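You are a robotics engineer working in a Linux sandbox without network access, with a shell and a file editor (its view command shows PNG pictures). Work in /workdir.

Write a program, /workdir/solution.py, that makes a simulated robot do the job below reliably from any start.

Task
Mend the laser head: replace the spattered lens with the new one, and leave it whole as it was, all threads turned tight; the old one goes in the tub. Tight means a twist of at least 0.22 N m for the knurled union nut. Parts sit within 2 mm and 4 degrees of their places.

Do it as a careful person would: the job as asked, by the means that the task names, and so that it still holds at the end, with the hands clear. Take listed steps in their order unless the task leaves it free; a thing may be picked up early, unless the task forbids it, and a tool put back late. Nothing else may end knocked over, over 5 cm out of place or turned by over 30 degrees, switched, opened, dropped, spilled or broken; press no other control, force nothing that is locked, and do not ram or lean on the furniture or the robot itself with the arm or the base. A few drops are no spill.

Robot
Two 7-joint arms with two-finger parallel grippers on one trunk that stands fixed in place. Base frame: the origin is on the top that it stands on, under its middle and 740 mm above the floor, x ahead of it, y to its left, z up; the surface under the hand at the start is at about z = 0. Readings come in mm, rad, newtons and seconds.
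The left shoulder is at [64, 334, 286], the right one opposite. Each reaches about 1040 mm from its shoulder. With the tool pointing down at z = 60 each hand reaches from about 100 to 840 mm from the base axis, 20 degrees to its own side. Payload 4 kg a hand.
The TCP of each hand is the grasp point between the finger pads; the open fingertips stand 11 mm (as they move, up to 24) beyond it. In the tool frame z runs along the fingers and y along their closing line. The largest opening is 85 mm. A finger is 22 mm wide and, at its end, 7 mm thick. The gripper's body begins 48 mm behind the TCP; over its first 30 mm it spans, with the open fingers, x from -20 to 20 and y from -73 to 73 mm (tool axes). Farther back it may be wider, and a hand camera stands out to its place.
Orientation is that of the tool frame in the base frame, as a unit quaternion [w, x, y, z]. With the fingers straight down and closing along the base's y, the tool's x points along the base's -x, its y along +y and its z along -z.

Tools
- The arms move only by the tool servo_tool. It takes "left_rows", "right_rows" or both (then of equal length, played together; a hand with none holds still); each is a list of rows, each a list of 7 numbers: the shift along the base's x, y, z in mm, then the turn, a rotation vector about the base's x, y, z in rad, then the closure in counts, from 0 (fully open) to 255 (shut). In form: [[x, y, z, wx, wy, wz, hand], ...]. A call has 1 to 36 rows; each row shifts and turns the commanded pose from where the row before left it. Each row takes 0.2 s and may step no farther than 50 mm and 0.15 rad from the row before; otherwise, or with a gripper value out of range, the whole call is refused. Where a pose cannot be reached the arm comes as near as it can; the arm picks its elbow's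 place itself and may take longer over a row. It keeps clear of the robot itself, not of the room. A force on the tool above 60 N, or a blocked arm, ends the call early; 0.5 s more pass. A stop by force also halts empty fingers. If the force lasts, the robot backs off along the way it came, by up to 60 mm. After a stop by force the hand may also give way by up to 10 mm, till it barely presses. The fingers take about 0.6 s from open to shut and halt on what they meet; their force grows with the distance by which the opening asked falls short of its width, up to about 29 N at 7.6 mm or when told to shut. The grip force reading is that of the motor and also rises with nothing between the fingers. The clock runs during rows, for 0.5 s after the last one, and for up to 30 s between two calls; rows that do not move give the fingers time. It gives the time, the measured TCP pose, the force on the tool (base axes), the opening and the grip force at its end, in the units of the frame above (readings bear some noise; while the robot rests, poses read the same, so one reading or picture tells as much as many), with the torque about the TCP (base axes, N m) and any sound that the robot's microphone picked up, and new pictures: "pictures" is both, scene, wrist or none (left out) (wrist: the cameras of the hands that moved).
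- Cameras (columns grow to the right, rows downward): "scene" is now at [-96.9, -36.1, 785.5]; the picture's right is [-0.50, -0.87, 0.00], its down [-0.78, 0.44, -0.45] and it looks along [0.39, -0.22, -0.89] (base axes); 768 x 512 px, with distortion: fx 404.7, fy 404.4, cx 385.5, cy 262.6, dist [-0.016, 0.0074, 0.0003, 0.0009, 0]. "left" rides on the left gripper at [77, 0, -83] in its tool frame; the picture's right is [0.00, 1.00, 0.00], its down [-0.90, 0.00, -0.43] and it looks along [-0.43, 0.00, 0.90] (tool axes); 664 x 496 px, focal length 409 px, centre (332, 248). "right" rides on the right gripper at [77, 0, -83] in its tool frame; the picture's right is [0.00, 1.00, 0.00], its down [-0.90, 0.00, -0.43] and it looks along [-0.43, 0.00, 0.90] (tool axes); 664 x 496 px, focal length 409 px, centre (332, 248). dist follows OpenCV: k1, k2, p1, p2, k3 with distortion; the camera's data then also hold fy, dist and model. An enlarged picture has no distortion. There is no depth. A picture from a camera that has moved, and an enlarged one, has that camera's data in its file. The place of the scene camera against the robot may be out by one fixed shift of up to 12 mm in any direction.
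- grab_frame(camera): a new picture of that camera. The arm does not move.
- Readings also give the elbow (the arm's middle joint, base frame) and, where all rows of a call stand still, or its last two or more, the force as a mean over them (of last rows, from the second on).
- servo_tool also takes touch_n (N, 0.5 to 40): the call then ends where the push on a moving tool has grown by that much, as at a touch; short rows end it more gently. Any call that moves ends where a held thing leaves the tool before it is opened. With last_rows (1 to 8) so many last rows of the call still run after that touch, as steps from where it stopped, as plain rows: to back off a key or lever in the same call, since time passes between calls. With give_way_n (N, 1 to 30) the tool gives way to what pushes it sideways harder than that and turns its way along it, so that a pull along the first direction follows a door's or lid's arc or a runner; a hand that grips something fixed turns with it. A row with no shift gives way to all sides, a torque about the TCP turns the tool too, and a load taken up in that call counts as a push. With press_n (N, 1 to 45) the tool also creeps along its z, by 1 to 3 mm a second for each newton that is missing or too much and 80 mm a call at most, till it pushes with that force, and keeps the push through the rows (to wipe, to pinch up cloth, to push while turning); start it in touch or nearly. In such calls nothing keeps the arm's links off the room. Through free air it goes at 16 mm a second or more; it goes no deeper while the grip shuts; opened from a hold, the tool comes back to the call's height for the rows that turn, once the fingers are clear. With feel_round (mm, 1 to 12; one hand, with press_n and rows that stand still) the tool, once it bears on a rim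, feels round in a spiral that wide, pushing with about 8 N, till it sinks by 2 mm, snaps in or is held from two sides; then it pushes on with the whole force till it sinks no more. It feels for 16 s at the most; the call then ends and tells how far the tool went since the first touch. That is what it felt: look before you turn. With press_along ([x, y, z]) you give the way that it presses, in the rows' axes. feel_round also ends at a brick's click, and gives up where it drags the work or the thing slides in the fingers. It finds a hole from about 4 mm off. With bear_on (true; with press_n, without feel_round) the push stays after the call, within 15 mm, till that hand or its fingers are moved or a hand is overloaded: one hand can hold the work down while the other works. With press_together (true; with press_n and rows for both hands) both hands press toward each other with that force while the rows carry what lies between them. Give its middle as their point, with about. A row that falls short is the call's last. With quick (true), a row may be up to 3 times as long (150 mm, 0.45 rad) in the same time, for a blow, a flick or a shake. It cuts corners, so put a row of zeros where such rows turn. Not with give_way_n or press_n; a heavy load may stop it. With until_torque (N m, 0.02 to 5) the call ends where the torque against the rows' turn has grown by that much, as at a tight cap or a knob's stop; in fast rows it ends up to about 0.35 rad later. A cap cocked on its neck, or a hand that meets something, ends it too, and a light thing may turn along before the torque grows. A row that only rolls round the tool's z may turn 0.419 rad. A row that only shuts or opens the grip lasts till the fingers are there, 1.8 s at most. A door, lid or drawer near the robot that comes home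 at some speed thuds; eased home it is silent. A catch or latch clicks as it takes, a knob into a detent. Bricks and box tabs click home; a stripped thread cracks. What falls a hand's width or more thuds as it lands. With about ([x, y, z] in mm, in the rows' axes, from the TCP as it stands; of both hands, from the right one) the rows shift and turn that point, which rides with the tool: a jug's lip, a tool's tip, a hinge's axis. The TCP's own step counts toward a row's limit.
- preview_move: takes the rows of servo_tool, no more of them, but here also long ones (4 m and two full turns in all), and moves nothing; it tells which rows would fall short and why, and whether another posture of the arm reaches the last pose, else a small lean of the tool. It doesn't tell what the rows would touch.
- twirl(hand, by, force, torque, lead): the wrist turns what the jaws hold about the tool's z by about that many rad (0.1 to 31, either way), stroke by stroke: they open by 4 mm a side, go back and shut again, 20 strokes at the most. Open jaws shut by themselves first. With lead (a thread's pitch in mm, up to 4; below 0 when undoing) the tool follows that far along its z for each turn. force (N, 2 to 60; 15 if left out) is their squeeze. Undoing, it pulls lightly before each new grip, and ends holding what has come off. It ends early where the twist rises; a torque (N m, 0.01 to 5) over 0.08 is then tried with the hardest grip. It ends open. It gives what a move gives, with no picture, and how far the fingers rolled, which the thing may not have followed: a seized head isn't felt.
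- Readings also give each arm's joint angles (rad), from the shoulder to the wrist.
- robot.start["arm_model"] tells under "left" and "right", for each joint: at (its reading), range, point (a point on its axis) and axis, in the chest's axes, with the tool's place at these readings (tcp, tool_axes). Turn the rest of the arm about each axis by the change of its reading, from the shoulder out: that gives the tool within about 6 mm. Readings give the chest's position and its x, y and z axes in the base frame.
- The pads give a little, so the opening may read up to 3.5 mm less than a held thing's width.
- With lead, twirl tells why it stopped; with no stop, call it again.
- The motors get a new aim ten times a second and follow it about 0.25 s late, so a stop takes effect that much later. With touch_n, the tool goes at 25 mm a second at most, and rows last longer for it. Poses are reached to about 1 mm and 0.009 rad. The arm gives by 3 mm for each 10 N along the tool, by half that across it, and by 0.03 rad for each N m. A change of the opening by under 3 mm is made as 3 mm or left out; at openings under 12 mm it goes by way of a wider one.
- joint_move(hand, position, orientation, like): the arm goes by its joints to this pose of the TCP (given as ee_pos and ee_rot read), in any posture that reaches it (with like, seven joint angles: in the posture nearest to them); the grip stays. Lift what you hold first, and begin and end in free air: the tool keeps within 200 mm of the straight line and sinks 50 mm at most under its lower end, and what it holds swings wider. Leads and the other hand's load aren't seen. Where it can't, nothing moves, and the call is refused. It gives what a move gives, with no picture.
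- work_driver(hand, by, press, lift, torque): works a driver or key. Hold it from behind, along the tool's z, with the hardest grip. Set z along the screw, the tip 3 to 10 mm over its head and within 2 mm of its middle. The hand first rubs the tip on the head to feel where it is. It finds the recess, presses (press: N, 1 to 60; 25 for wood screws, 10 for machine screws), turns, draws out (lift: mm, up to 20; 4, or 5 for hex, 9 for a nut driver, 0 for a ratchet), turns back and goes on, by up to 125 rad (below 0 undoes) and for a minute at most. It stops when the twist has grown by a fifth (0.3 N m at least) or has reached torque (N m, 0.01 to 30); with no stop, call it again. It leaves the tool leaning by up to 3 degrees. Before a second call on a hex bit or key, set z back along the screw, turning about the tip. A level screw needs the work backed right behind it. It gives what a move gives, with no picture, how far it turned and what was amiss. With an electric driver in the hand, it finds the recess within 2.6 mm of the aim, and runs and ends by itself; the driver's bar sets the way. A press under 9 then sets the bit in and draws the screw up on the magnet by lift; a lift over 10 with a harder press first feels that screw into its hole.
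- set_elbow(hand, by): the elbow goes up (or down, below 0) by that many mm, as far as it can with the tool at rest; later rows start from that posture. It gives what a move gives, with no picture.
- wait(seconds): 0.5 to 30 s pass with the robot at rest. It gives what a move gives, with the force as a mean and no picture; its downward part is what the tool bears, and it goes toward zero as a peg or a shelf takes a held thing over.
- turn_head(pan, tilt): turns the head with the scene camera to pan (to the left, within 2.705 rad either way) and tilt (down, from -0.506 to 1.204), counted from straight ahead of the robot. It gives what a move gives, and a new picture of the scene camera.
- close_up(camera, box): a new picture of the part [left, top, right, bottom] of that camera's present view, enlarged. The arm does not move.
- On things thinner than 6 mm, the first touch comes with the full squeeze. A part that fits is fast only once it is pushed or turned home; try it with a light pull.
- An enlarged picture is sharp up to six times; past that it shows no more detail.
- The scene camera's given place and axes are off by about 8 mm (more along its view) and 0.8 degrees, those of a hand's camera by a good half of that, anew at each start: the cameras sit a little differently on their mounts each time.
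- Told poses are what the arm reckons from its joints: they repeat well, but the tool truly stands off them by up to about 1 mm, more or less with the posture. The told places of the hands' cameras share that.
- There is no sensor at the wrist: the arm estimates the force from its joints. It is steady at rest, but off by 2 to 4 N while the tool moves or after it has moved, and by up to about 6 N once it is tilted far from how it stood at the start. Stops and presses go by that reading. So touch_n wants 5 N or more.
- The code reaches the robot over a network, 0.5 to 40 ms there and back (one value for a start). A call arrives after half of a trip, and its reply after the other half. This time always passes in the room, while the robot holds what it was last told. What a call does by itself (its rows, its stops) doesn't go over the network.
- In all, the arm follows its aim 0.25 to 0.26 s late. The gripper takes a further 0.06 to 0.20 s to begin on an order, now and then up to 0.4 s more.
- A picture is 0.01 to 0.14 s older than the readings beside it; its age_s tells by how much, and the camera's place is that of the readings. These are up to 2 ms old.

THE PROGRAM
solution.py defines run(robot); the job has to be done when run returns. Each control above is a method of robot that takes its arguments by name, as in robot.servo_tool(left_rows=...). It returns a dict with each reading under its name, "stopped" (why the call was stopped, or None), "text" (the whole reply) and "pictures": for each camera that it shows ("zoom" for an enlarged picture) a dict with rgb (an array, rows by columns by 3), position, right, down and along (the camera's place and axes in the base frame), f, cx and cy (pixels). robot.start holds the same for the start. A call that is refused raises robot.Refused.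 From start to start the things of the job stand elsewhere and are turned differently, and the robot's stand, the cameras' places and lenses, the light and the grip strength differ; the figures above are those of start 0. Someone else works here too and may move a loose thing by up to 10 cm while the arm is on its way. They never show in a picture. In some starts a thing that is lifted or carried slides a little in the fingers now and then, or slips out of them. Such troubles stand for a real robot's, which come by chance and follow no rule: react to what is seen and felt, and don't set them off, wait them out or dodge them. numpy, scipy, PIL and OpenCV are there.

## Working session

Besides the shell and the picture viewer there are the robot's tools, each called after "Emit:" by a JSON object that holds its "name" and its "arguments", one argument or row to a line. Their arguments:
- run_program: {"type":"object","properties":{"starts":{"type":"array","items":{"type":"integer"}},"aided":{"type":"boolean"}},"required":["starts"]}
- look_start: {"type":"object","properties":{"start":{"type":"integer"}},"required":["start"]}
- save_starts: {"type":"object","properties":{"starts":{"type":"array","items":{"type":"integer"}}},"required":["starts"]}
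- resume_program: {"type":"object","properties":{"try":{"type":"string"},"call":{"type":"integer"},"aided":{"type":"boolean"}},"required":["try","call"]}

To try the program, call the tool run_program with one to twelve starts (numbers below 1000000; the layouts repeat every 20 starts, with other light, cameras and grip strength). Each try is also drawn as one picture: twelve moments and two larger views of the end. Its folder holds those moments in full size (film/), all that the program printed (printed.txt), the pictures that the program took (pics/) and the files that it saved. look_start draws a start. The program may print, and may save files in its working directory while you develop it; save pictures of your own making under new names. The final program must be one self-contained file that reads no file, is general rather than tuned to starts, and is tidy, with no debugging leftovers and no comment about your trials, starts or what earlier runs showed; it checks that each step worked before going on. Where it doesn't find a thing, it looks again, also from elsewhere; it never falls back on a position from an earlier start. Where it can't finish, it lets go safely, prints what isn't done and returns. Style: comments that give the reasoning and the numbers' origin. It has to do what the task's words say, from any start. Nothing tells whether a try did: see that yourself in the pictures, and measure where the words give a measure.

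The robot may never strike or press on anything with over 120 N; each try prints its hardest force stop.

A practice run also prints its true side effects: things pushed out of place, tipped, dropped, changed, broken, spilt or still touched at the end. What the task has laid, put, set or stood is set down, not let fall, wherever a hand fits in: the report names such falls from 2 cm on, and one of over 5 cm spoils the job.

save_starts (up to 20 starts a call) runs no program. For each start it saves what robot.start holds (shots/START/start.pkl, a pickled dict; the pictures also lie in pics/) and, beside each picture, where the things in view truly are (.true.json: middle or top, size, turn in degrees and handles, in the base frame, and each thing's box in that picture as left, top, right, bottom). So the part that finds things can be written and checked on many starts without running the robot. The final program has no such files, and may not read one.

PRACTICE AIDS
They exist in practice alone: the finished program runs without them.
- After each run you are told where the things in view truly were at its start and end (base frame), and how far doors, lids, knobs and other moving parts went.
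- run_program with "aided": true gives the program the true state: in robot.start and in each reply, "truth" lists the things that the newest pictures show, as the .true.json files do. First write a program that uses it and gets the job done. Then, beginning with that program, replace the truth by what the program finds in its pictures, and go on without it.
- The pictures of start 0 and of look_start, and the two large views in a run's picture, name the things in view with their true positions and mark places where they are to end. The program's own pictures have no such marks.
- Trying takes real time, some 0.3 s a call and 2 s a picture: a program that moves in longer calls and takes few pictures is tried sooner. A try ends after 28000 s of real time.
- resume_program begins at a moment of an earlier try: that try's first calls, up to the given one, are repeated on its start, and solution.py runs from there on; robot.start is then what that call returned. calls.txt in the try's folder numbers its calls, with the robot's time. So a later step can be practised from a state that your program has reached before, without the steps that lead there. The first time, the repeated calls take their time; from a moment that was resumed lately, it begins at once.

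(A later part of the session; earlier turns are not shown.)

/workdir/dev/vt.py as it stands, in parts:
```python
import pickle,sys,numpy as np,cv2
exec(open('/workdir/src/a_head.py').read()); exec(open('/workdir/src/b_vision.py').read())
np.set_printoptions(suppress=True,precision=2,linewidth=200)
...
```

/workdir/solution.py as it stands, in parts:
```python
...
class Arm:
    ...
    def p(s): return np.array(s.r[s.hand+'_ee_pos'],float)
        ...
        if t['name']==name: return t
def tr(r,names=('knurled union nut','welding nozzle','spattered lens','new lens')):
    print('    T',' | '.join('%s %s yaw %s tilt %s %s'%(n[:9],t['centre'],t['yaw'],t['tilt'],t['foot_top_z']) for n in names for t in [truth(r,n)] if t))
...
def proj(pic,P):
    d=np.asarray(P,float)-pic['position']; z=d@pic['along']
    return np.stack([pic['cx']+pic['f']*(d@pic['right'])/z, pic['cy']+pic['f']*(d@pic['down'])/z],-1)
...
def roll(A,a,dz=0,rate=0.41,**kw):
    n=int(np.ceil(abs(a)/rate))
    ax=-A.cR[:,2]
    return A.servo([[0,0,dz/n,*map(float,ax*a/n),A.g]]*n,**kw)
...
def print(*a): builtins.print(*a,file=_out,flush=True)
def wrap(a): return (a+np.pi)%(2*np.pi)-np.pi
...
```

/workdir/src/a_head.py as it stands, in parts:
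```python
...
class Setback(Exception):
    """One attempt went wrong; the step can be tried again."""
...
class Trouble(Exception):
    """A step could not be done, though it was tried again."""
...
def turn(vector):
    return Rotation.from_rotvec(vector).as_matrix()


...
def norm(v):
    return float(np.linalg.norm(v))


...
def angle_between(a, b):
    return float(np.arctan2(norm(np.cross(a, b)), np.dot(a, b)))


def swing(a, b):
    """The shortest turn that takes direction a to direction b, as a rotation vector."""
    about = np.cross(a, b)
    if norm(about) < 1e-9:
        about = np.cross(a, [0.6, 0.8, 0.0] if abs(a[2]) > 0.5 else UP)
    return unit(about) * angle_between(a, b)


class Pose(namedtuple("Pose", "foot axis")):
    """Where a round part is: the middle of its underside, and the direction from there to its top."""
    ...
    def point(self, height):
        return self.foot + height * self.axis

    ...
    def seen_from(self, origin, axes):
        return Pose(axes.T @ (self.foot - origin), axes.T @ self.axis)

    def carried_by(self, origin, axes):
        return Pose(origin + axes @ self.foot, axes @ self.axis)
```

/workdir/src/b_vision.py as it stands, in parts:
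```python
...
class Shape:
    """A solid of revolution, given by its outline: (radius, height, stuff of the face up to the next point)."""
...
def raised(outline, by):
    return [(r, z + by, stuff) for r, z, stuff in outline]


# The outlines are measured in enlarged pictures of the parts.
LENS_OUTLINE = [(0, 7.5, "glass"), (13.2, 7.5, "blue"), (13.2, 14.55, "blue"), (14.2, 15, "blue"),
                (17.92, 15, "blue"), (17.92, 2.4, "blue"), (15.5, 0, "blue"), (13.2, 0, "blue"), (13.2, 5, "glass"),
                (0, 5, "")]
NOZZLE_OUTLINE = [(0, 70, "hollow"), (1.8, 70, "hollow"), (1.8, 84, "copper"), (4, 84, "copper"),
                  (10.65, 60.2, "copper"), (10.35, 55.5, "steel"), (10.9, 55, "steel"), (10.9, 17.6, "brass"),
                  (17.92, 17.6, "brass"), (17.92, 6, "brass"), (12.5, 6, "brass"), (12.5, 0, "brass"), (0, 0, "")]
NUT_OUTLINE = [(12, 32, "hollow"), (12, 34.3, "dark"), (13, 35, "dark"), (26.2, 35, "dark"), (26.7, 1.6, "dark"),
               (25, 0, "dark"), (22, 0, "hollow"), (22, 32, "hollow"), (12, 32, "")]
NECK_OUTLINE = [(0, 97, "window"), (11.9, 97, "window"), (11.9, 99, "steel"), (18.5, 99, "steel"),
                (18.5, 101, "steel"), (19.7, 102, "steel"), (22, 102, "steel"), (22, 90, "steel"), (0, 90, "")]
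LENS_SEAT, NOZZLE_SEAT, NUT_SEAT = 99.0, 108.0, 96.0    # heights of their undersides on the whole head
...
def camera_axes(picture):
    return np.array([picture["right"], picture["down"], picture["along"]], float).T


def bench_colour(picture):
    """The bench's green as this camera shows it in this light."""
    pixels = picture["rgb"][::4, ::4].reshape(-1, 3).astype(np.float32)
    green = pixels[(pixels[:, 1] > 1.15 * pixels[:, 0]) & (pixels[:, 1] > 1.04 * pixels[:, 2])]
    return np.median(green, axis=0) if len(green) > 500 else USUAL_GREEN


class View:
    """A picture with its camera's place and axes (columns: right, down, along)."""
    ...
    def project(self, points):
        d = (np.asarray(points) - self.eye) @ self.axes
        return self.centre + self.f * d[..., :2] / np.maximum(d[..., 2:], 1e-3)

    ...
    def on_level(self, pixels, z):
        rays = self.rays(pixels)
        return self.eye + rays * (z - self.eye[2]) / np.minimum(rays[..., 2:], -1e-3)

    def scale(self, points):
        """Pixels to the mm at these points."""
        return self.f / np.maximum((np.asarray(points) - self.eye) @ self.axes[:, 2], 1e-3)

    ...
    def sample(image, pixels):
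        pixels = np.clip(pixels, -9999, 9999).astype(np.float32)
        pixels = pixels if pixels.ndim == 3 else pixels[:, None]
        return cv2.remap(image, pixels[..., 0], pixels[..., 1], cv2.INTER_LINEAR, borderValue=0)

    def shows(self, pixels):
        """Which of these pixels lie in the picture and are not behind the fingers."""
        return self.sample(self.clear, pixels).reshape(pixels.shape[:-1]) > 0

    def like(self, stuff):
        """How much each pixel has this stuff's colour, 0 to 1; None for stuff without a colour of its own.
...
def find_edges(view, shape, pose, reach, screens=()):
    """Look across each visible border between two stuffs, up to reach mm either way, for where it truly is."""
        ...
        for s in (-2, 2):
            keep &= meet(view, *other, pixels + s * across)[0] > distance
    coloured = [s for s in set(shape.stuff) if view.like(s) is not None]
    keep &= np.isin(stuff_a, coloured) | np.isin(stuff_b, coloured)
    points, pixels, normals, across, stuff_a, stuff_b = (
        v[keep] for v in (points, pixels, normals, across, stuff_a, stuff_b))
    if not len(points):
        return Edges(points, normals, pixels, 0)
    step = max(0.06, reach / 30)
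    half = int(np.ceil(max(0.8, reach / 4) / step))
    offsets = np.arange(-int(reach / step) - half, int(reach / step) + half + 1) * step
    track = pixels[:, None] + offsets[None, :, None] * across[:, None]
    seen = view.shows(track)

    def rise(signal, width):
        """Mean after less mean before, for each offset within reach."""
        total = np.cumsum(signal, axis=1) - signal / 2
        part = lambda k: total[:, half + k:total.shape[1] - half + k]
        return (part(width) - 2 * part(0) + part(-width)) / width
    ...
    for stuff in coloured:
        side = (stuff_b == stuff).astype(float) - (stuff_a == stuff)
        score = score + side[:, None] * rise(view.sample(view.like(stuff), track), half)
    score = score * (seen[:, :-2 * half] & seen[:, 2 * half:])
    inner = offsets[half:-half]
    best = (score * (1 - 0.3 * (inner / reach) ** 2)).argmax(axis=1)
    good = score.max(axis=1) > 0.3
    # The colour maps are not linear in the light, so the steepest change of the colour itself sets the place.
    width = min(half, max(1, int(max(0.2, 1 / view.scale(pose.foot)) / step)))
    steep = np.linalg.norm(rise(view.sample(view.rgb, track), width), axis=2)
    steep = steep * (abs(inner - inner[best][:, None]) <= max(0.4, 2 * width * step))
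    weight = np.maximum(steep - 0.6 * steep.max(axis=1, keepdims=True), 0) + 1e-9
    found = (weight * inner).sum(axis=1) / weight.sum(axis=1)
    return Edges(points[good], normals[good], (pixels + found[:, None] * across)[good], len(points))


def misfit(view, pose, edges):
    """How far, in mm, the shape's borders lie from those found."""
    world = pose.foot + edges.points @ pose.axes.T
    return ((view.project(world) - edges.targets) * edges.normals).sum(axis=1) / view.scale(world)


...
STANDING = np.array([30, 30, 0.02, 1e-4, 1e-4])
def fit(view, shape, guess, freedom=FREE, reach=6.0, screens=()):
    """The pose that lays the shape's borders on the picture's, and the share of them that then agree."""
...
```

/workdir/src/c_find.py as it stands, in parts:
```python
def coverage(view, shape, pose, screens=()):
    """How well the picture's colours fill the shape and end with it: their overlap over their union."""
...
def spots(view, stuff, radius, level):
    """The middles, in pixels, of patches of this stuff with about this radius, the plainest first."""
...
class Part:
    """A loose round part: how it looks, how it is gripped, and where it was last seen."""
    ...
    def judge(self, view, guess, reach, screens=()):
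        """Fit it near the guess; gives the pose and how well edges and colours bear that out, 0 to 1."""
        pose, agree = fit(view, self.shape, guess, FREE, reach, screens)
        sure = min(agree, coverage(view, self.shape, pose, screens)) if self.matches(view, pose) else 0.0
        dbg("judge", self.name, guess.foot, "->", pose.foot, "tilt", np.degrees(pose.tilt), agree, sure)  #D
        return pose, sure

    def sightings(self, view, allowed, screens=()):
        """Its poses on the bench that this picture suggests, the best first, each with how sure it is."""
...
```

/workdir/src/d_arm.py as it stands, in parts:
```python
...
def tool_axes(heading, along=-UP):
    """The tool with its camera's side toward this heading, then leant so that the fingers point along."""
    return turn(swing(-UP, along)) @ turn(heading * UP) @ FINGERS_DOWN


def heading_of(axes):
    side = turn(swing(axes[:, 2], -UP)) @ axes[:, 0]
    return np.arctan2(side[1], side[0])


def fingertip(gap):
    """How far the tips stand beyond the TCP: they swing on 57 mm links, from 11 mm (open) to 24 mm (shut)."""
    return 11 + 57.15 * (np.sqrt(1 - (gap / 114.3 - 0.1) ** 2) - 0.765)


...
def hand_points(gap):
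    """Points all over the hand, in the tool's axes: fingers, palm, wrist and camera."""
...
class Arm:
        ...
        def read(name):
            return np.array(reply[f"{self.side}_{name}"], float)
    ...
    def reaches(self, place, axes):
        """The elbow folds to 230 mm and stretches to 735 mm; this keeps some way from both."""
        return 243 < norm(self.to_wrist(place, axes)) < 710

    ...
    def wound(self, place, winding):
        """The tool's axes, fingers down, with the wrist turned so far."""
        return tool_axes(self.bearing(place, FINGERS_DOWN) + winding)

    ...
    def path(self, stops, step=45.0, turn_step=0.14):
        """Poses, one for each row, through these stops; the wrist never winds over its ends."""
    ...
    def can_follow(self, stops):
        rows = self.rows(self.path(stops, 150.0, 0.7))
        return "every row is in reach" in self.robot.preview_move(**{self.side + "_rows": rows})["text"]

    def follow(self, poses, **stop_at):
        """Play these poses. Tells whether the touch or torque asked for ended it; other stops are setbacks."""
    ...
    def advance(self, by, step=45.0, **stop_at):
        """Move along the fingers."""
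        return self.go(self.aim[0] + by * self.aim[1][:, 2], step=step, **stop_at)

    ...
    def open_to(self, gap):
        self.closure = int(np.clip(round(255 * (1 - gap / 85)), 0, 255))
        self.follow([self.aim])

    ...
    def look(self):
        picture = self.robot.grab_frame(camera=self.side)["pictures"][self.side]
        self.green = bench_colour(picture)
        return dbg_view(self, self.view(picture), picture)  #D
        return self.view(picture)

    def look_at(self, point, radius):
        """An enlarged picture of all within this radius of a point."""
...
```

```bash
cd /workdir; python3 - <<'E'
s=open('/workdir/src/b_vision.py').read()
s=s.replace('''    step = max(0.06, reach / 30)
    half = int(np.ceil(max(0.8, reach / 4) / step))
''','''    grain = 1 / view.scale(pose.foot)    # one pixel, in mm
    reach = max(reach, 1.5 * grain)
    step = max(0.06, reach / 30)
    half = int(np.ceil(max(0.8, reach / 4, 2 * grain) / step))
''')
s=s.replace("int(max(0.2, 1 / view.scale(pose.foot)) / step)","int(max(0.2, grain) / step)")
open('/workdir/src/b_vision.py','w').write(s)
E
cat > src/e_room.py <<'E'
# ---------------------------------------------------------------- the bench

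CELL = 2.0
CORNER = np.array([-100.0, -650.0])    # the map covers all that the arms reach in front of the robot
GRID = np.stack(np.meshgrid(CORNER[0] + CELL * np.arange(450), CORNER[1] + CELL * np.arange(650), indexing="ij"), -1)

# Half length, half width and height of the head's plate, body, side plates and hose fittings.
HEAD_BOXES = [(50, 65, 11), (32, 32, 90), (20, 46, 46), (47, 18, 40)]
TUB_HALF, TUB_RIM, TUB_FLOOR = np.array([52.5, 47.5]), 32.0, 4.0


def cells(points):
    index = np.rint((np.asarray(points)[..., :2] - CORNER) / CELL).astype(int)
    return tuple(np.moveaxis(np.clip(index, 0, np.array(GRID.shape[:2]) - 1), -1, 0))


def disc(radius):
    return cv2.getStructuringElement(cv2.MORPH_ELLIPSE, (2 * round(radius / CELL) + 1,) * 2)


def distance_to(mask):
    return CELL * cv2.distanceTransform((~mask).astype(np.uint8), cv2.DIST_L2, 5)


def in_box(points, middle, heading, half):
    local = (points - middle[:2]) @ turn(heading * UP)[:2, :2]
    return (abs(local) <= half).all(axis=-1)


def from_above(view, stuff, z):
    """The picture's colour map laid out on the bench's grid, at this height."""
    pixels = view.project(np.dstack([GRID, np.full(GRID.shape[:2], z)]))
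    return (view.sample(view.like(stuff), pixels) > 0.5) & view.shows(pixels)


def find_tub(view, near=None):
    """The tub's middle and heading, from its red rim; None unless the picture shows the whole of it."""
    red = cv2.morphologyEx(from_above(view, "red", TUB_RIM).astype(np.uint8), cv2.MORPH_CLOSE, disc(4))
    found = []
    for outline in cv2.findContours(red, cv2.RETR_EXTERNAL, cv2.CHAIN_APPROX_SIMPLE)[0]:
        middle, size, degrees = cv2.minAreaRect((CORNER + CELL * outline[:, 0, ::-1]).astype(np.float32))
        # The near wall's outside shows too, and adds up to 20 mm on the camera's side.
        if 85 < min(size) and max(size) < 128 and cv2.contourArea(outline) * CELL ** 2 > 0.5 * size[0] * size[1]:
            found.append((np.array(middle), np.radians(degrees) + (np.pi / 2 if size[1] > size[0] else 0)))
    near = view.eye if near is None else near
    return min(found, key=lambda tub: norm(tub[0] - near[:2]), default=None)


class Bench:
    """What stands where: bare top, head, tub, leaflet and loose parts, as heights on a grid."""

    def __init__(self, views, head):
        self.head = head
        self.bare = np.any([from_above(view, "bench", 0.0) for view in views], axis=0)
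        self.bare = cv2.morphologyEx(self.bare.astype(np.uint8), cv2.MORPH_CLOSE, disc(3)) > 0    # scratches
        self.tub = None
        self.fixed = np.maximum(self.leaflet(), self.head_heights())

    def head_heights(self):
        near = np.linalg.norm(GRID - self.head[:2], axis=-1) < 85
        heading = min(np.radians(np.arange(0, 180, 2)),
                      key=lambda h: self.bare[near][in_box(GRID[near], self.head, h, HEAD_BOXES[0][:2])].sum())
        return np.max([box[2] * in_box(GRID, self.head, heading, box[:2]) for box in HEAD_BOXES], axis=0)

    def leaflet(self):
        """The leaflet leans back from its foot, 265 mm up in 150; its foot is the longest straight end of the green."""
        large = cv2.morphologyEx((~self.bare).astype(np.uint8), cv2.MORPH_OPEN, disc(70)) > 0
        offset = GRID - self.head[:2]
        border = offset[large & (distance_to(self.bare) <= CELL) & (np.linalg.norm(offset, axis=-1) < 450)]
        lines = []
        for heading in np.radians(np.arange(-50, 51)):
            back = np.array([np.cos(heading), np.sin(heading)])
            votes, depths = np.histogram(border @ back, np.arange(60, 360, 2))
            votes = np.convolve(votes, [1, 1, 1], "same")
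            lines.append((votes.max(), depths[votes.argmax()], heading))
        votes, depth, heading = max(lines)
        dbg("leaflet", votes, depth, np.degrees(heading))  #D
        if votes * CELL < 100:
            return 270.0 * large
        behind = offset @ [np.cos(heading), np.sin(heading)] - depth
        return np.clip(10 + behind * 265 / 150, 0, 270) * ~self.bare

    def heights(self, parts):
        top = self.fixed.astype(np.float32)
        if self.tub:
            walls = in_box(GRID, *self.tub, TUB_HALF) & ~in_box(GRID, *self.tub, TUB_HALF - 5)
            top = np.maximum(top, TUB_RIM * walls + TUB_FLOOR * (in_box(GRID, *self.tub, TUB_HALF) & ~walls))
        angles = np.arange(90) * np.pi / 45
        top[np.linalg.norm(GRID - self.head[:2], axis=-1) < 23] = 102    # the head's neck
        for part in parts:
            shape = part.shape
            r, z = (np.linspace(a, b, 24).ravel() for a, b in ((shape.r0, shape.r1), (shape.z0, shape.z1)))
            points = np.stack([np.outer(r, np.cos(angles)), np.outer(r, np.sin(angles)), np.outer(z, 1 + 0 * angles)], -1)
            points = part.pose.foot + points.reshape(-1, 3) @ part.pose.axes.T
            np.maximum.at(top, cells(points), points[:, 2])
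        return top.astype(np.float32)


class Room:
    """Tells how far a hand keeps from all that stands on the bench."""

    def __init__(self, heights):
        self.heights = heights
        self.layers = []
        for margin in (2, 4, 6, 10, 14, 20):
            grown = cv2.dilate(heights, disc(margin))
            self.layers.append((margin, grown + np.where(grown > 12, margin, 1.0)))

    def clearance(self, points):
        index = cells(points)
        return max([margin for margin, top in self.layers if (points[:, 2] >= top[index]).all()], default=0)


E
cat > src/f_job.py <<'E'
# ---------------------------------------------------------------- the job

SURE = 0.5       # a part that is there gets 0.7 or more from Part.judge, and other things under 0.3
HIGH = 300.0     # the fingers clear the leaflet and all else with the TCP at this height
PITCH = 1.5      # of the union nut's thread
NUT_FREE = 102.0    # height of the nut's underside when it rests on the neck, off the thread


class Job:
    def __init__(self, robot):
        self.robot = robot
        # The left arm does the work where it can: the tub stands under the right one's shoulder.
        self.arms = [Arm(robot, "left"), Arm(robot, "right")]
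        self.arm = self.arms[0]
        self.old = Part("spattered lens", LENS_OUTLINE, LENS_SEAT, "blue", (8, 18), 35.4, 5.5)
        self.new = Part("new lens", LENS_OUTLINE, LENS_SEAT, "blue", (8, 18), 35.4, 5.5)
        self.nozzle = Part("nozzle", NOZZLE_OUTLINE, NOZZLE_SEAT, "copper", (66, 10), 22.0, 26.0)
        self.nut = Part("union nut", NUT_OUTLINE, NUT_SEAT, "dark", (17.5, 26.7), 53.5, 24.0)
        self.parts = [self.old, self.new, self.nozzle, self.nut]
        self.stack = [self.old, self.nozzle, self.nut]    # what is on the head, from below
        self.bench = None

    # ------------------------------------------------------------ getting to know the bench

    def rest(self, arm):
        """Up, and out to its own side, where it is clear of the other arm and of the scene camera's view."""
        place = np.array([280.0, arm.sign * 660.0, 430.0])
        arm.go(at(arm.aim[0], max(arm.aim[0][2], HIGH)))
        arm.go(place, arm.wound(place, 0.0))

    def use(self, arm):
        if arm is not self.arm:
            self.rest(self.arm)
            self.arm = arm
        if arm.head is None:
            self.calibrate(self.bench.head)

    def scene_views(self):
        """The scene camera's view as it stands, then straight ahead and to either side."""
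        for pan in (None, 0.0, -0.7, 0.7):
            reply = self.robot.grab_frame(camera="scene") if pan is None else self.robot.turn_head(pan=pan, tilt=1.1)
            picture = reply["pictures"]["scene"]
            yield View(picture, np.array(picture["position"]), camera_axes(picture), bench_colour(picture))

    def head_shape(self):
        outlines = [raised(part.outline, part.seat) for part in self.stack]
        return Shape(*outlines[1:]) if self.nut in self.stack else Shape(NECK_OUTLINE, *outlines)

    def heads_in(self, view):
        """Where a copper cone stands over a dark nut with bench all round, unlike those drawn on the leaflet."""
        shape, found = self.head_shape(), []
        ring = 100 * np.array([[np.cos(a), np.sin(a), 0] for a in np.arange(24) * np.pi / 12])
        for pixel in spots(view, "copper", 10, 175):
            foot = at(view.on_level(pixel, 175), 0)
            green = view.sample(view.like("bench"), view.project(foot + ring)).mean()
            found.append((green * coverage(view, shape, Pose(foot, UP)), foot))
        return [foot for score, foot in sorted(found, key=lambda f: -f[0]) if score > 0.2 and 90 < foot[0] < 600]

    def find_head(self):
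        arm = self.arm
        for each in self.arms:
            self.rest(each)
        for scene in self.scene_views():
            for foot in self.heads_in(scene)[:2]:
                above = at(foot, HIGH)
                if not arm.reaches(above, FINGERS_DOWN):
                    continue
                arm.go(above, arm.wound(above, -WINDING))
                for head in self.heads_in(arm.look())[:1]:
                    try:
                        views = self.calibrate(head)
                    except Setback as why:
                        print(f"Looking on, as {why}.")
                        continue
                    self.bench = Bench(views, arm.head)
                    for part in self.stack:
                        part.pose = Pose(at(arm.head, part.seat), UP)
                    self.bench.tub = next(filter(None, (find_tub(view, arm.head) for view in views)), None)
                    self.spot_in(views, self.new)
                    return
                self.rest(arm)
        raise Trouble("the laser head was not found")

    def calibrate(self, head):
        """Look at the head from all round, and find the mount of the camera that makes these views agree.

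        Gives the wide views, which also show the bench.
        """
        arm, shape = self.arm, self.head_shape()
        windings = np.linspace(-WINDING, WINDING, 4)
        arm.go(at(head, HIGH), arm.wound(head, -WINDING))
        shots = []
        for height, winding in [(HIGH, w) for w in windings] + [(220.0, w) for w in windings[::-1]]:
            arm.go(at(head, height))
            arm.roll(wrap(heading_of(arm.wound(head, winding)) - heading_of(arm.aim[1])))
            view = arm.look() if height == HIGH else arm.look_at(at(head, shape.height - 45), 60)
            shots.append((view, arm.place, arm.axes))

        def apply(x):
            """x: the mount's shift and turn, the head's place, and the arm's own small error in each view."""
            camera = arm.camera[0] + x[:3], arm.camera[1] @ turn(x[3:6])
            for k, (view, place, axes) in enumerate(shots):
                view.eye, view.axes = place + axes @ camera[0] + at(x[8 + 2 * k:], 0), axes @ camera[1]
            return camera, Pose(at(head[:2] + x[6:8], 0), UP)

        def errors(x, edges, spread):
            pose = apply(x)[1]
            off = np.concatenate([misfit(view, pose, e) for (view, _, _), e in zip(shots, edges)]) / spread
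            return np.r_[0.45 * np.sign(off) * np.sqrt(np.log1p(off ** 2)), x / expected]

        # The task gives about 4 mm and 8 mrad for the mount, and up to 1 mm for the arm.
        expected = np.r_[[4.0] * 3, [0.008] * 3, 30, 30, [0.3] * (2 * len(shots))]
        x = np.zeros(len(expected))
        for reach in (14, 10, 6, 4, 2.5, 1.5, 1, 0.8):
            pose = apply(x)[1]
            edges = [find_edges(view, shape, pose, reach) for view, _, _ in shots]
            x = least_squares(errors, x, x_scale=expected, args=(edges, reach / 5), max_nfev=5).x
        camera, pose = apply(x)
        agree = np.mean([(abs(misfit(view, pose, e)) < 0.5).sum() / max(e.tried, 1)
                         for (view, _, _), e in zip(shots, edges)])
        dbg("calib", arm.side, x[:3], x[3:6] * 1000, pose.foot, x[8:], agree)  #D
        if agree < 0.4:
            raise Setback("the views of the head do not agree")
        arm.camera, arm.head = camera, pose.foot
        return [view for view, _, _ in shots[:4]]

    def screens(self, part):
        """What may hide a part from the camera: the head's neck and the other parts."""
        others = [(p.shape, p.pose) for p in self.parts if p is not part and p.pose and p is not self.arm.load]
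        return others + [(Shape(NECK_OUTLINE), Pose(self.bench.head, UP))]

    def spot_in(self, views, part, sure=SURE):
        """Take the part's pose from the view that shows it best. Tells whether any does."""
        def allowed(place):
            taken = any(p is not part and p.pose and norm((p.pose.point(p.patch[0]) - place)[:2]) < 15
                        and p.colour == part.colour for p in self.parts)
            return not taken and self.bench.fixed[cells(place)] < 60 and norm(place[:2]) < 800

        found = [f for view in views for f in part.sightings(view, allowed, self.screens(part))[:1] if f[1] > sure]
        dbg("spot", part.name, [(f[0].foot.round(), round(f[1], 2)) for f in found])  #D
        if found:
            part.pose = max(found, key=lambda f: f[1])[0]
        return bool(found)

    def search(self, part):
        """Look all round from above where the part was, then from above the head, then with the scene camera."""
        arm = self.arm
        places = ([part.pose.foot] if part.pose else []) + [self.bench.head + [x, y, 0] for x, y in (
            (0, 0), (-60, 150), (-60, -150), (120, 200), (120, -200))]
        part.pose = None
        for k, place in enumerate(places):
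            above = at(place, HIGH)
            if arm.reaches(above, FINGERS_DOWN) and arm.can_follow([(above, arm.wound(above, 0.0))]):
                arm.go(at(arm.aim[0], max(arm.aim[0][2], HIGH)))
                for winding in (0.8, -0.8, -WINDING, WINDING):
                    arm.go(above, arm.wound(above, winding))
                    if self.spot_in([arm.look()], part):
                        return
            if k == 1:
                self.rest(arm)
                if any(self.spot_in([scene], part) for scene in self.scene_views()):
                    return
        raise Trouble(f"the {part.name} was not found")

    # ------------------------------------------------------------ getting about

    def room(self, without=None):
        return Room(self.bench.heights([p for p in self.parts if p.pose and p not in (without, self.arm.load)]))

    def outline(self, gap=None):
        """Points on the working hand and its load, in the tool's axes."""
        arm = self.arm
        points = hand_points(arm.gap if gap is None else gap)
        if arm.load:
            rims = arm.load.shape.lines(100 * UP, 8.0)[0]
            points = np.vstack([points, arm.grip.foot + rims @ arm.grip.axes.T])
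        return points

    def route(self, place, axes, room):
        """Up, across and down: as low as keeps 20 mm from everything. None if the arm cannot go that way."""
        arm, points = self.arm, self.outline()
        start, start_axes = arm.aim
        for height, detour in [(z, False) for z in (0, 80, 110, 140, 170, 200, 240, HIGH)] + [(HIGH, True)]:
            stops = [(at(start, max(start[2], height)), start_axes), (at(place, max(place[2], height)), axes)]
            if detour:
                stops.insert(1, (at(self.bench.head, HIGH), arm.wound(self.bench.head, 0.0)))
            crossing = arm.path(stops, 15.0)[len(arm.path(stops[:1], 15.0)) - 1:]
            if height == HIGH or all(room.clearance(p + points @ a.T) >= 20 for p, a in crossing):
                if not arm.can_follow(stops + [(place, axes)]):
                    if height < HIGH and not arm.can_follow([(at(place, HIGH), axes), (place, axes)]):
                        return None
                    continue
                return stops + [(place, axes)]
        return None

    def travel(self, place, axes, stops=None):
        stops = stops or self.route(place, axes, self.room())
        if not stops:
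            raise Setback(f"the {self.arm.side} arm finds no way there")
        self.arm.follow(self.arm.path(stops, 30.0 if self.arm.load else 45.0))

    def best_of(self, choices, room, gap, back):
        """Of these (cost, place, axes), the one that the arm reaches with most room, and the way to back of it."""
        arm, points, ranked = self.arm, hand_points(gap), []
        for cost, place, axes in choices:
            winding = abs(arm.winding(place, axes))
            if arm.reaches(place, axes) and winding <= WINDING:
                clear = min(room.clearance(place - b * axes[:, 2] + points @ axes.T) for b in (0, back / 2, back))
                if clear:
                    ranked.append((cost + winding + 40 / clear, place, axes))
        for cost, place, axes in sorted(ranked, key=lambda r: r[0])[:10]:
            before = place - back * axes[:, 2]
            if arm.can_follow([(at(before, HIGH), axes), (before, axes), (place, axes)]):
                stops = self.route(before, axes, self.room())
                if stops:
                    dbg("best", arm.side, cost, place, arm.winding(place, axes), axes[:, 2], len(ranked))  #D
                    return place, axes, stops
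        return None

    # ------------------------------------------------------------ picking up

    def grasp(self, part, pose, axes):
        """The TCP's place for gripping the part with the tool turned so."""
        lean = norm(np.cross(axes[:, 2], pose.axis))
        # The pads meet it 5 mm behind their tips; leant, their corners reach lower, so they go on higher.
        return pose.point(part.tip + 5 + 6 * lean) - (fingertip(part.width) - 5) * axes[:, 2]

    def grasps(self, part):
        """Fingers along its axis and closing across it; or else leant, which costs a second grip later."""
        for heading in np.arange(24) * np.pi / 12:
            for lean in (0.0, -0.2, 0.2, -0.4, 0.4, -0.6, 0.6):
                axes = tool_axes(heading, -part.pose.axis) @ turn([0, lean, 0])
                if axes[2, 2] < -0.55:
                    yield (8 + 10 * abs(lean) if lean else 0), self.grasp(part, part.pose, axes), axes

    def see(self, part):
        """A close look where the part should be, and a wide one if it is not there. Tells whether it is found."""
        arm = self.arm
        view = arm.look_at(part.pose.point(part.shape.height / 2), max(part.shape.radius + 20, part.shape.height * 0.7))
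        pose, sure = part.judge(view, part.pose, 6.0, self.screens(part))
        if sure > 0.7:
            part.pose = pose
        dbg_truth("see", part, pose, sure)  #D
        if sure > 0.7 or self.spot_in([view], part, max(sure, SURE)):
            return True
        if sure > SURE:
            part.pose = pose
        return sure > SURE or self.spot_in([arm.look()], part)

    def approach(self, part, gap):
        """Bring a hand to just behind a grip on the part, and give that grip's axes."""
        back = part.shape.height - part.tip + 14
        for arm in sorted(self.arms, key=lambda a: a is not self.arm):
            choices = list(self.grasps(part))
            if any(arm.reaches(place, axes) and (cost == 0 or arm is not self.arm) for cost, place, axes in choices):
                self.use(arm)
                arm.open_to(gap)
                best = self.best_of(choices, self.room(part), gap, back)
                if best:
                    self.travel(*best)
                    return best[1]
        raise Setback(f"no hand gets at the {part.name}")

    def pick(self, part):
        gap = part.width + (22 if part is self.nozzle else 12)
        for _ in range(5):
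            if part.pose is None:
                self.search(part)
            axes, expected = self.approach(part, gap), part.pose
            if not self.see(part):
                self.search(part)
            elif norm(part.pose.foot - expected.foot) < 6 and angle_between(part.pose.axis, expected.axis) < 0.1:
                break
        else:
            raise Setback(f"the {part.name} is not where it was seen")
        arm = self.arm
        if part.pose.tilt > 0.05 or expected.tilt > 0.05:
            axes = turn(swing(expected.axis, part.pose.axis)) @ axes
        place = self.grasp(part, part.pose, axes)
        arm.go(place - np.dot(place - arm.aim[0], axes[:, 2]) * axes[:, 2], axes)
        if arm.go(place, step=5.0, touch_n=7) and norm(arm.place - place) > 3:
            raise Setback(f"the fingers met something on their way to the {part.name}")
        self.take(part)
        if part in self.stack:
            self.stack.remove(part)
        arm.go(arm.aim[0] + 20 * UP, step=6.0)

    def take(self, part):
        arm = self.arm
        arm.open_to(0)
        if abs(arm.gap - part.width) > 3.5:
            raise Setback(f"the fingers did not close on the {part.name}")
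        arm.load, arm.grip = part, part.pose.seen_from(arm.place, arm.axes)

    def check_grip(self):
        """Measure how the load sits in the fingers, for it may slide there at any time."""
        arm, part = self.arm, self.arm.load
        guess = arm.grip.carried_by(arm.place, arm.axes)
        view = arm.look_at(guess.point(part.shape.height / 2), max(part.shape.radius + 14, part.shape.height * 0.75))
        pose, sure = part.judge(view, guess, 6.0, self.screens(part))
        dbg_truth("grip", part, pose, sure)  #D
        if sure > 0.35:
            arm.grip = pose.seen_from(arm.place, arm.axes)
        dbg("   in hand", arm.grip.foot, np.degrees(arm.grip.axis[:2]))  #D
        return sure > 0.35

    # ------------------------------------------------------------ putting down

    def holding_at(self, foot, heading):
        """The tool's place and axes that stand its load upright with its underside here."""
        grip = self.arm.grip
        axes = tool_axes(heading)
        axes = turn(swing(axes @ grip.axis, UP)) @ axes
        return foot - axes @ grip.foot, axes

    def lower(self, foot, heading, looks):
        """Stand the load here, looking at it at these heights on the way. Tells how high it met something."""
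        arm = self.arm
        for height in looks:
            if arm.go(*self.holding_at(foot + height * UP, heading), step=5.0, touch_n=7):
                break
            self.check_grip()
        else:
            arm.go(*self.holding_at(foot + height * UP, heading))
            arm.go(self.holding_at(foot - 4 * UP, heading)[0], step=2.0, touch_n=6)
        return arm.grip.carried_by(arm.place, arm.axes).foot[2] - foot[2]

    def release(self):
        arm, part = self.arm, self.arm.load
        part.pose, arm.load = arm.grip.carried_by(arm.place, arm.axes), None
        arm.open_to(part.width + 12)
        arm.advance(-(part.shape.height - part.tip + 14), step=15.0)

    def set_down(self, spots_wanted):
        """Stand the load on the best of these (cost, place) that the hand can reach."""
        arm, part = self.arm, self.arm.load
        self.check_grip()
        choices = [(cost, *self.holding_at(foot, heading)) for cost, foot in spots_wanted
                   for heading in np.arange(12) * np.pi / 6]
        best = self.best_of(choices, self.room(), part.width + 12, 45.0)
        if not best:
            raise Setback(f"there is no way to set the {part.name} down")
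        place, axes, stops = best
        foot = place + axes @ arm.grip.foot
        self.travel(place, axes, stops)
        short = self.lower(foot, heading_of(axes), [12.0])
        dbg("set down", part.name, foot, short)  #D
        if short > 8:
            arm.advance(-30)
            raise Setback(f"the {part.name} met something on its way down")
        self.release()
        if not self.see(part):
            raise Setback(f"the {part.name} is not where it was set down")

    def free_spots(self):
        """Bare places near the head, with room round them for the hand and for a neighbour that gets moved."""
        bare, free = distance_to(~self.bench.bare), distance_to(self.room().heights > 0)
        from_head = np.linalg.norm(GRID - self.bench.head[:2], axis=-1)
        from_shoulder = np.linalg.norm(GRID - self.arms[0].shoulder[:2], axis=-1)
        cost = 0.03 * from_head - 0.15 * np.minimum(free, 90) - 0.1 * np.minimum(bare, 60)
        cost[(bare < 32) | (free < 40) | (GRID[..., 0] < 120) | (from_shoulder < 260) | (from_shoulder > 680)] = np.inf
        found = []
        while len(found) < 5 and np.isfinite(cost.min()):
            best = np.unravel_index(cost.argmin(), cost.shape)
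            found.append((cost[best], at(GRID[best], 0)))
            cost[np.linalg.norm(GRID - GRID[best], axis=-1) < 50] = np.inf
        return found

    def park(self):
        self.set_down(self.free_spots())

    def put_in_tub(self):
        arm = self.arm
        for _ in range(4):
            expected = self.bench.tub[0] if self.bench.tub else self.bench.head
            above = at(expected, 170.0 if self.bench.tub else HIGH)
            self.travel(above, arm.wound(above, 0.0))
            self.bench.tub = find_tub(arm.look(), expected)
            dbg("tub", self.bench.tub)  #D
            if self.bench.tub and norm(self.bench.tub[0] - expected[:2]) < 25:
                return self.set_down([(0.0, at(self.bench.tub[0], TUB_FLOOR))])
        raise Setback("the tub was not found")

    def look_at_head(self):
        """Check that the head bears what it should, and find its axis afresh with the arm as it stands now."""
        arm, shape = self.arm, self.head_shape()
        view = arm.look_at(at(arm.head, (shape.height + 99) / 2), 35 + (shape.height - 99) / 3)
        pose, agree = fit(view, shape, Pose(arm.head, UP), STANDING, 2.5)
        dbg("head", pose.foot, agree)  #D
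        if agree > SURE:
            arm.head = pose.foot
        return agree > SURE

    def put_on_head(self):
        arm, part = self.arm, self.arm.load
        self.check_grip()
        if angle_between(arm.grip.axis, -UP) > 0.12:
            self.park()
            raise Setback(f"the {part.name} sat crooked in the fingers")
        foot = at(arm.head, NUT_FREE if part is self.nut else part.seat)
        # It starts clear over what is on the head, with a last look just before it has to fit in.
        looks = [100.0, 72.0] if part is self.nut else [25.0, 10.0]
        heading = heading_of(arm.wound(foot, WINDING - 0.1 if part is self.nut else 0.0))
        self.travel(*self.holding_at(foot + looks[0] * UP, heading))
        for _ in range(3):
            short = self.lower(foot, heading, looks)
            dbg("on head", part.name, short, arm.force)  #D
            if short < 2:
                break
            arm.go(arm.aim[0] + 8 * UP)
            looks = [short + 8]
        self.release()
        self.stack.append(part)
        if not self.see(part) or norm(part.pose.foot[:2] - arm.head[:2]) > 2 or part.pose.tilt > 0.06:
            raise Setback(f"the {part.name} does not sit right")
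        self.look_at_head()

    def move(self, part, put):
        """Pick a part up and put it where it belongs, taking up from where things stand after each setback."""
        for _ in range(7):
            try:
                if self.arm.load is None:
                    self.pick(part)
                return put()
            except Setback as why:
                print(f"Once more, as {why}.")
                dbg("SETBACK", why)  #D
                if self.arm.load is None:
                    self.arm.open_to(max(self.arm.gap, part.width + 12))
                    self.arm.go(self.arm.aim[0] + 50 * UP)
        raise Trouble(f"the {part.name} could not be moved")

    # ------------------------------------------------------------ the union nut

    def feel_tip(self, winding):
        """The nozzle's tip stands in the way of the palm: touch it, to grip the nut as deep as that allows."""
        arm = self.arm
        arm.open_to(66)
        self.travel(at(arm.head, 170), arm.wound(arm.head, winding))
        arm.go(at(arm.head, 152), step=5.0, touch_n=7)
        arm.go(at(arm.head, 140), step=1.5, touch_n=6)
        dbg("tip", arm.place, arm.force)  #D
        return arm.place[2] + 1.0

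    def regrip(self, winding, height):
        arm = self.arm
        arm.open_to(66)
        arm.go(at(arm.head, height + 1))
        arm.roll(winding - arm.winding(*arm.aim))
        arm.go(at(arm.head, height))
        arm.open_to(0)
        dbg("regrip", arm.place, arm.gap, arm.force)  #D
        if abs(arm.gap - self.nut.width) > 4.5:
            raise Setback("the fingers did not close on the union nut")

    def nut_is_free(self):
        """Pull 4 mm: on its thread the nut holds the hand back with some 10 N, and off it, it comes along."""
        arm = self.arm
        start, force = arm.place[2], arm.force[2]
        arm.advance(-4.0, step=2.0)
        dbg("pull", arm.place[2] - start, force, arm.force)  #D
        if arm.place[2] - start > 2.8 and arm.force[2] > -4:
            return True
        arm.advance(4.0)
        return False

    def unscrew(self):
        arm, stroke = self.arm, 2 * WINDING
        lowest = self.feel_tip(-WINDING)
        for count in range(12):
            self.regrip(-WINDING, lowest)
            arm.roll(stroke, rise=PITCH * stroke / (2 * np.pi))
            if count >= 4 and self.nut_is_free():    # it takes about four turns
                self.nut.pose = Pose(at(arm.head, NUT_FREE + 4), UP)
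                self.take(self.nut)
                self.stack.remove(self.nut)
                self.check_grip()
                arm.go(arm.aim[0] + 25 * UP, step=5.0)
                self.check_grip()
                arm.go(arm.aim[0] + 85 * UP, step=10.0)
                return
        raise Trouble("the union nut does not come off")

    def screw_tight(self):
        arm, stroke = self.arm, 2 * WINDING
        lowest = self.feel_tip(WINDING)
        for count in range(10):
            self.regrip(WINDING, lowest + 1.2)
            stopped = arm.roll(-stroke, rise=-PITCH * stroke / (2 * np.pi), until_torque=0.3)
            dbg("stroke", count, stopped, arm.winding(*arm.aim), arm.torque, arm.force)  #D
            if stopped:
                break
        self.regrip(0.0, lowest)
        for _ in range(8):
            arm.roll(-0.02)
            dbg("tight", arm.torque, heading_of(arm.axes))  #D
        arm.open_to(66)
        arm.go(at(arm.head, 230))
        self.look_at_head()


def run(robot):
    robot = dbg_robot(robot)  #D
    job = Job(robot)
    dbg_job(job)  #D
    job.find_head()
    job.unscrew()
    job.move(job.nut, job.park)
    job.move(job.nozzle, job.park)
    job.move(job.old, job.put_in_tub)
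    job.move(job.new, job.put_on_head)
    job.move(job.nozzle, job.put_on_head)
    job.move(job.nut, job.put_on_head)
    job.screw_tight()
    job.rest(job.arm)
    dbg("DONE")  #D
E
cat > dev/dbg.py <<'E'
import pickle, time, traceback, builtins, sys
np.set_printoptions(suppress=True, precision=2, linewidth=250)
_out = open('out.txt', 'w'); _S = dict(t=0, truth=[], n=0, calls=0, job=None, T={})
def dbg(*a):
    builtins.print('%6.1f #%d' % (_S['t'], _S['calls']), *[round(float(x), 2) if isinstance(x, (float, np.floating)) else x for x in a], file=_out, flush=True)
_N = {'nozzle': 'welding nozzle', 'union nut': 'knurled union nut'}
def dbg_truth(tag, part, pose, sure):
    t = [t for t in _S['truth'] if t['name'] == _N.get(part.name, part.name)]
    c = pose.point(part.shape.height / 2)
    dbg(tag.upper(), part.name, 'c', c, 'tilt', np.degrees(pose.tilt), 'sure', sure, *(['ERR', (c - t[0]['centre']).round(1), 'true tilt', t[0]['tilt']] if t else []))
def dbg_view(arm, view, picture):
    j = _S['job']; f = sys._getframe(2).f_code.co_name
    pic = dict(picture); pic['rgb'] = cv2.imencode('.jpg', picture['rgb'], [cv2.IMWRITE_JPEG_QUALITY, 97, cv2.IMWRITE_JPEG_SAMPLING_FACTOR, cv2.IMWRITE_JPEG_SAMPLING_FACTOR_444])[1]
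    e = dict(pic=pic, tag=f, eye=view.eye, axes=view.axes, green=arm.green, place=arm.place, R=arm.axes, gap=arm.gap, truth=_S['truth'], side=arm.side, load=arm.load and arm.load.name, grip=arm.grip and tuple(arm.grip), poses={p.name: p.pose and tuple(p.pose) for p in j.parts}, head=arm.head, t=_S['t'])
    with open('log.pkl', 'ab') as o: pickle.dump(e, o)
    dbg('pic', _S['n'], f); _S['n'] += 1
    return view
def dbg_job(job): _S['job'] = job
class _Proxy:
    def __init__(s, robot): s._r = robot; s.start = robot.start; s.Refused = robot.Refused
    def __getattr__(s, name):
        f = getattr(s._r, name)
        def call(**kw):
            r = f(**kw); _S['calls'] += 1
            _S['t'] = r.get('time_s', _S['t'])
            if r.get('truth') is not None:
                _S['truth'] = r['truth']
                for t in r['truth']:
                    c = np.array(t.get('centre', t.get('top'))); o = _S['T'].get(t['name']); j = _S['job']
                    held = j and j.arm.load and _N.get(j.arm.load.name, j.arm.load.name) == t['name']
                    if o is not None and not held and o[1] is False and norm(c - o[0]) > 7: dbg('MOVED', t['name'], o[0], c, t.get('tilt'), 'hand', j.arm.place)
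                    _S['T'][t['name']] = (c, bool(held))
            if r['stopped']: dbg('   stopped:', r['stopped'][:140])
            if name == 'preview_move' and 'every row' not in r['text']: dbg('   preview:', r['text'][:140])
            if name == 'servo_tool':
                for l in r['text'].split('\n'):
                    if any(w in l for w in ('sound', 'thud', 'click', 'crack', 'heard')): dbg('   ', l[:150])
            return r
        return call
def dbg_robot(robot): return _Proxy(robot)
_run = run
def run(robot):
    try: _run(robot)
    except Exception:
        dbg('CRASH', traceback.format_exc()); raise
E
cat > dev/build.sh <<'E'
#!/bin/bash
cd /workdir
if [ "$1" = final ]; then cat src/[a-z]_*.py | grep -v '#D$' > solution.py; else cat src/[a-z]_*.py dev/dbg.py > solution.py; fi
python3 -c "import ast;ast.parse(open('/workdir/solution.py').read())"
E
chmod +x dev/build.sh; dev/build.sh; python3 -m pyflakes solution.py 2>&1 | head
```

```text
python3.13: No module named pyflakes
```

Emit:
{"name": "run_program", "arguments": {
  "starts": [0,7],
  "aided": true
}}

```text
start 0: the program ran to its end; ended at 356 s after 261 calls; force stops 0; side effects: none; picture: runs/012_start0/film.png
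truly, at the start (base frame, mm): new lens middle [458.0, -84.0, 8.0], turned 133.0 degrees; welding nozzle middle [275.0, -100.0, 150.0], turned -90.0 degrees; knurled union nut middle [275.0, -100.0, 114.0], turned -90.0 degrees; used tub top [275.0, -285.0, 4.0], turned -90.0 degrees; tub middle [275.0, -285.0, 16.0], turned -90.0 degrees; laser head leaflet middle [618.0, -176.0, 133.0], turned -92.0 degrees
truly, at the end (base frame, mm): new lens middle [275.0, -100.0, 107.0], turned 114.0 degrees; welding nozzle middle [275.0, -100.0, 150.0], turned -110.0 degrees; knurled union nut middle [275.0, -100.0, 114.0], turned 91.0 degrees; spattered lens middle [273.0, -285.0, 12.0], turned -60.0 degrees; used tub top [275.0, -285.0, 4.0], turned -90.0 degrees

start 7: the program crashed; ended at 242 s after 188 calls; force stops 0; side effects: none; picture: runs/012_start7/film.png
truly, at the start (base frame, mm): new lens middle [88.0, 59.0, 8.0], turned 79.0 degrees; welding nozzle middle [225.0, 100.0, 150.0], turned -90.0 degrees; knurled union nut middle [225.0, 100.0, 114.0], turned -90.0 degrees; used tub top [225.0, -85.0, 4.0], turned -90.0 degrees; laser head leaflet middle [428.0, 220.0, 133.0], turned -95.0 degrees; tub middle [225.0, -85.0, 16.0], turned -90.0 degrees
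truly, at the end (base frame, mm): new lens middle [91.0, 59.0, 8.0], turned 65.0 degrees; welding nozzle middle [225.0, -221.0, 42.0], turned -79.0 degrees; knurled union nut middle [87.0, -102.0, 18.0], turned -25.0 degrees; spattered lens middle [223.0, -84.0, 12.0], turned -60.0 degrees; used tub top [225.0, -85.0, 4.0], turned -90.0 degrees
Once more, as the nozzle slipped out of the fingers.
Once more, as the new lens slipped out of the fingers.
Once more, as no hand gets at the new lens.
Once more, as no hand gets at the new lens.
Once more, as no hand gets at the new lens.
Once more, as no hand gets at the new lens.
Once more, as no hand gets at the new lens.
Once more, as no hand gets at the new lens.
Traceback (most recent call last):
  File "solution.py", line 1264, in run
    try: _run(robot)
         ~~~~^^^^^^^
  File "solution.py", line 1216, in run
    job.move(job.new, job.put_on_head)
    ~~~~~~~~^^^^^^^^^^^^^^^^^^^^^^^^^^
  File "solution.py", line 1136, in move
    raise Trouble(f"the {part.name} could not be moved")
<run_path>.Trouble: the new lens could not be moved
```

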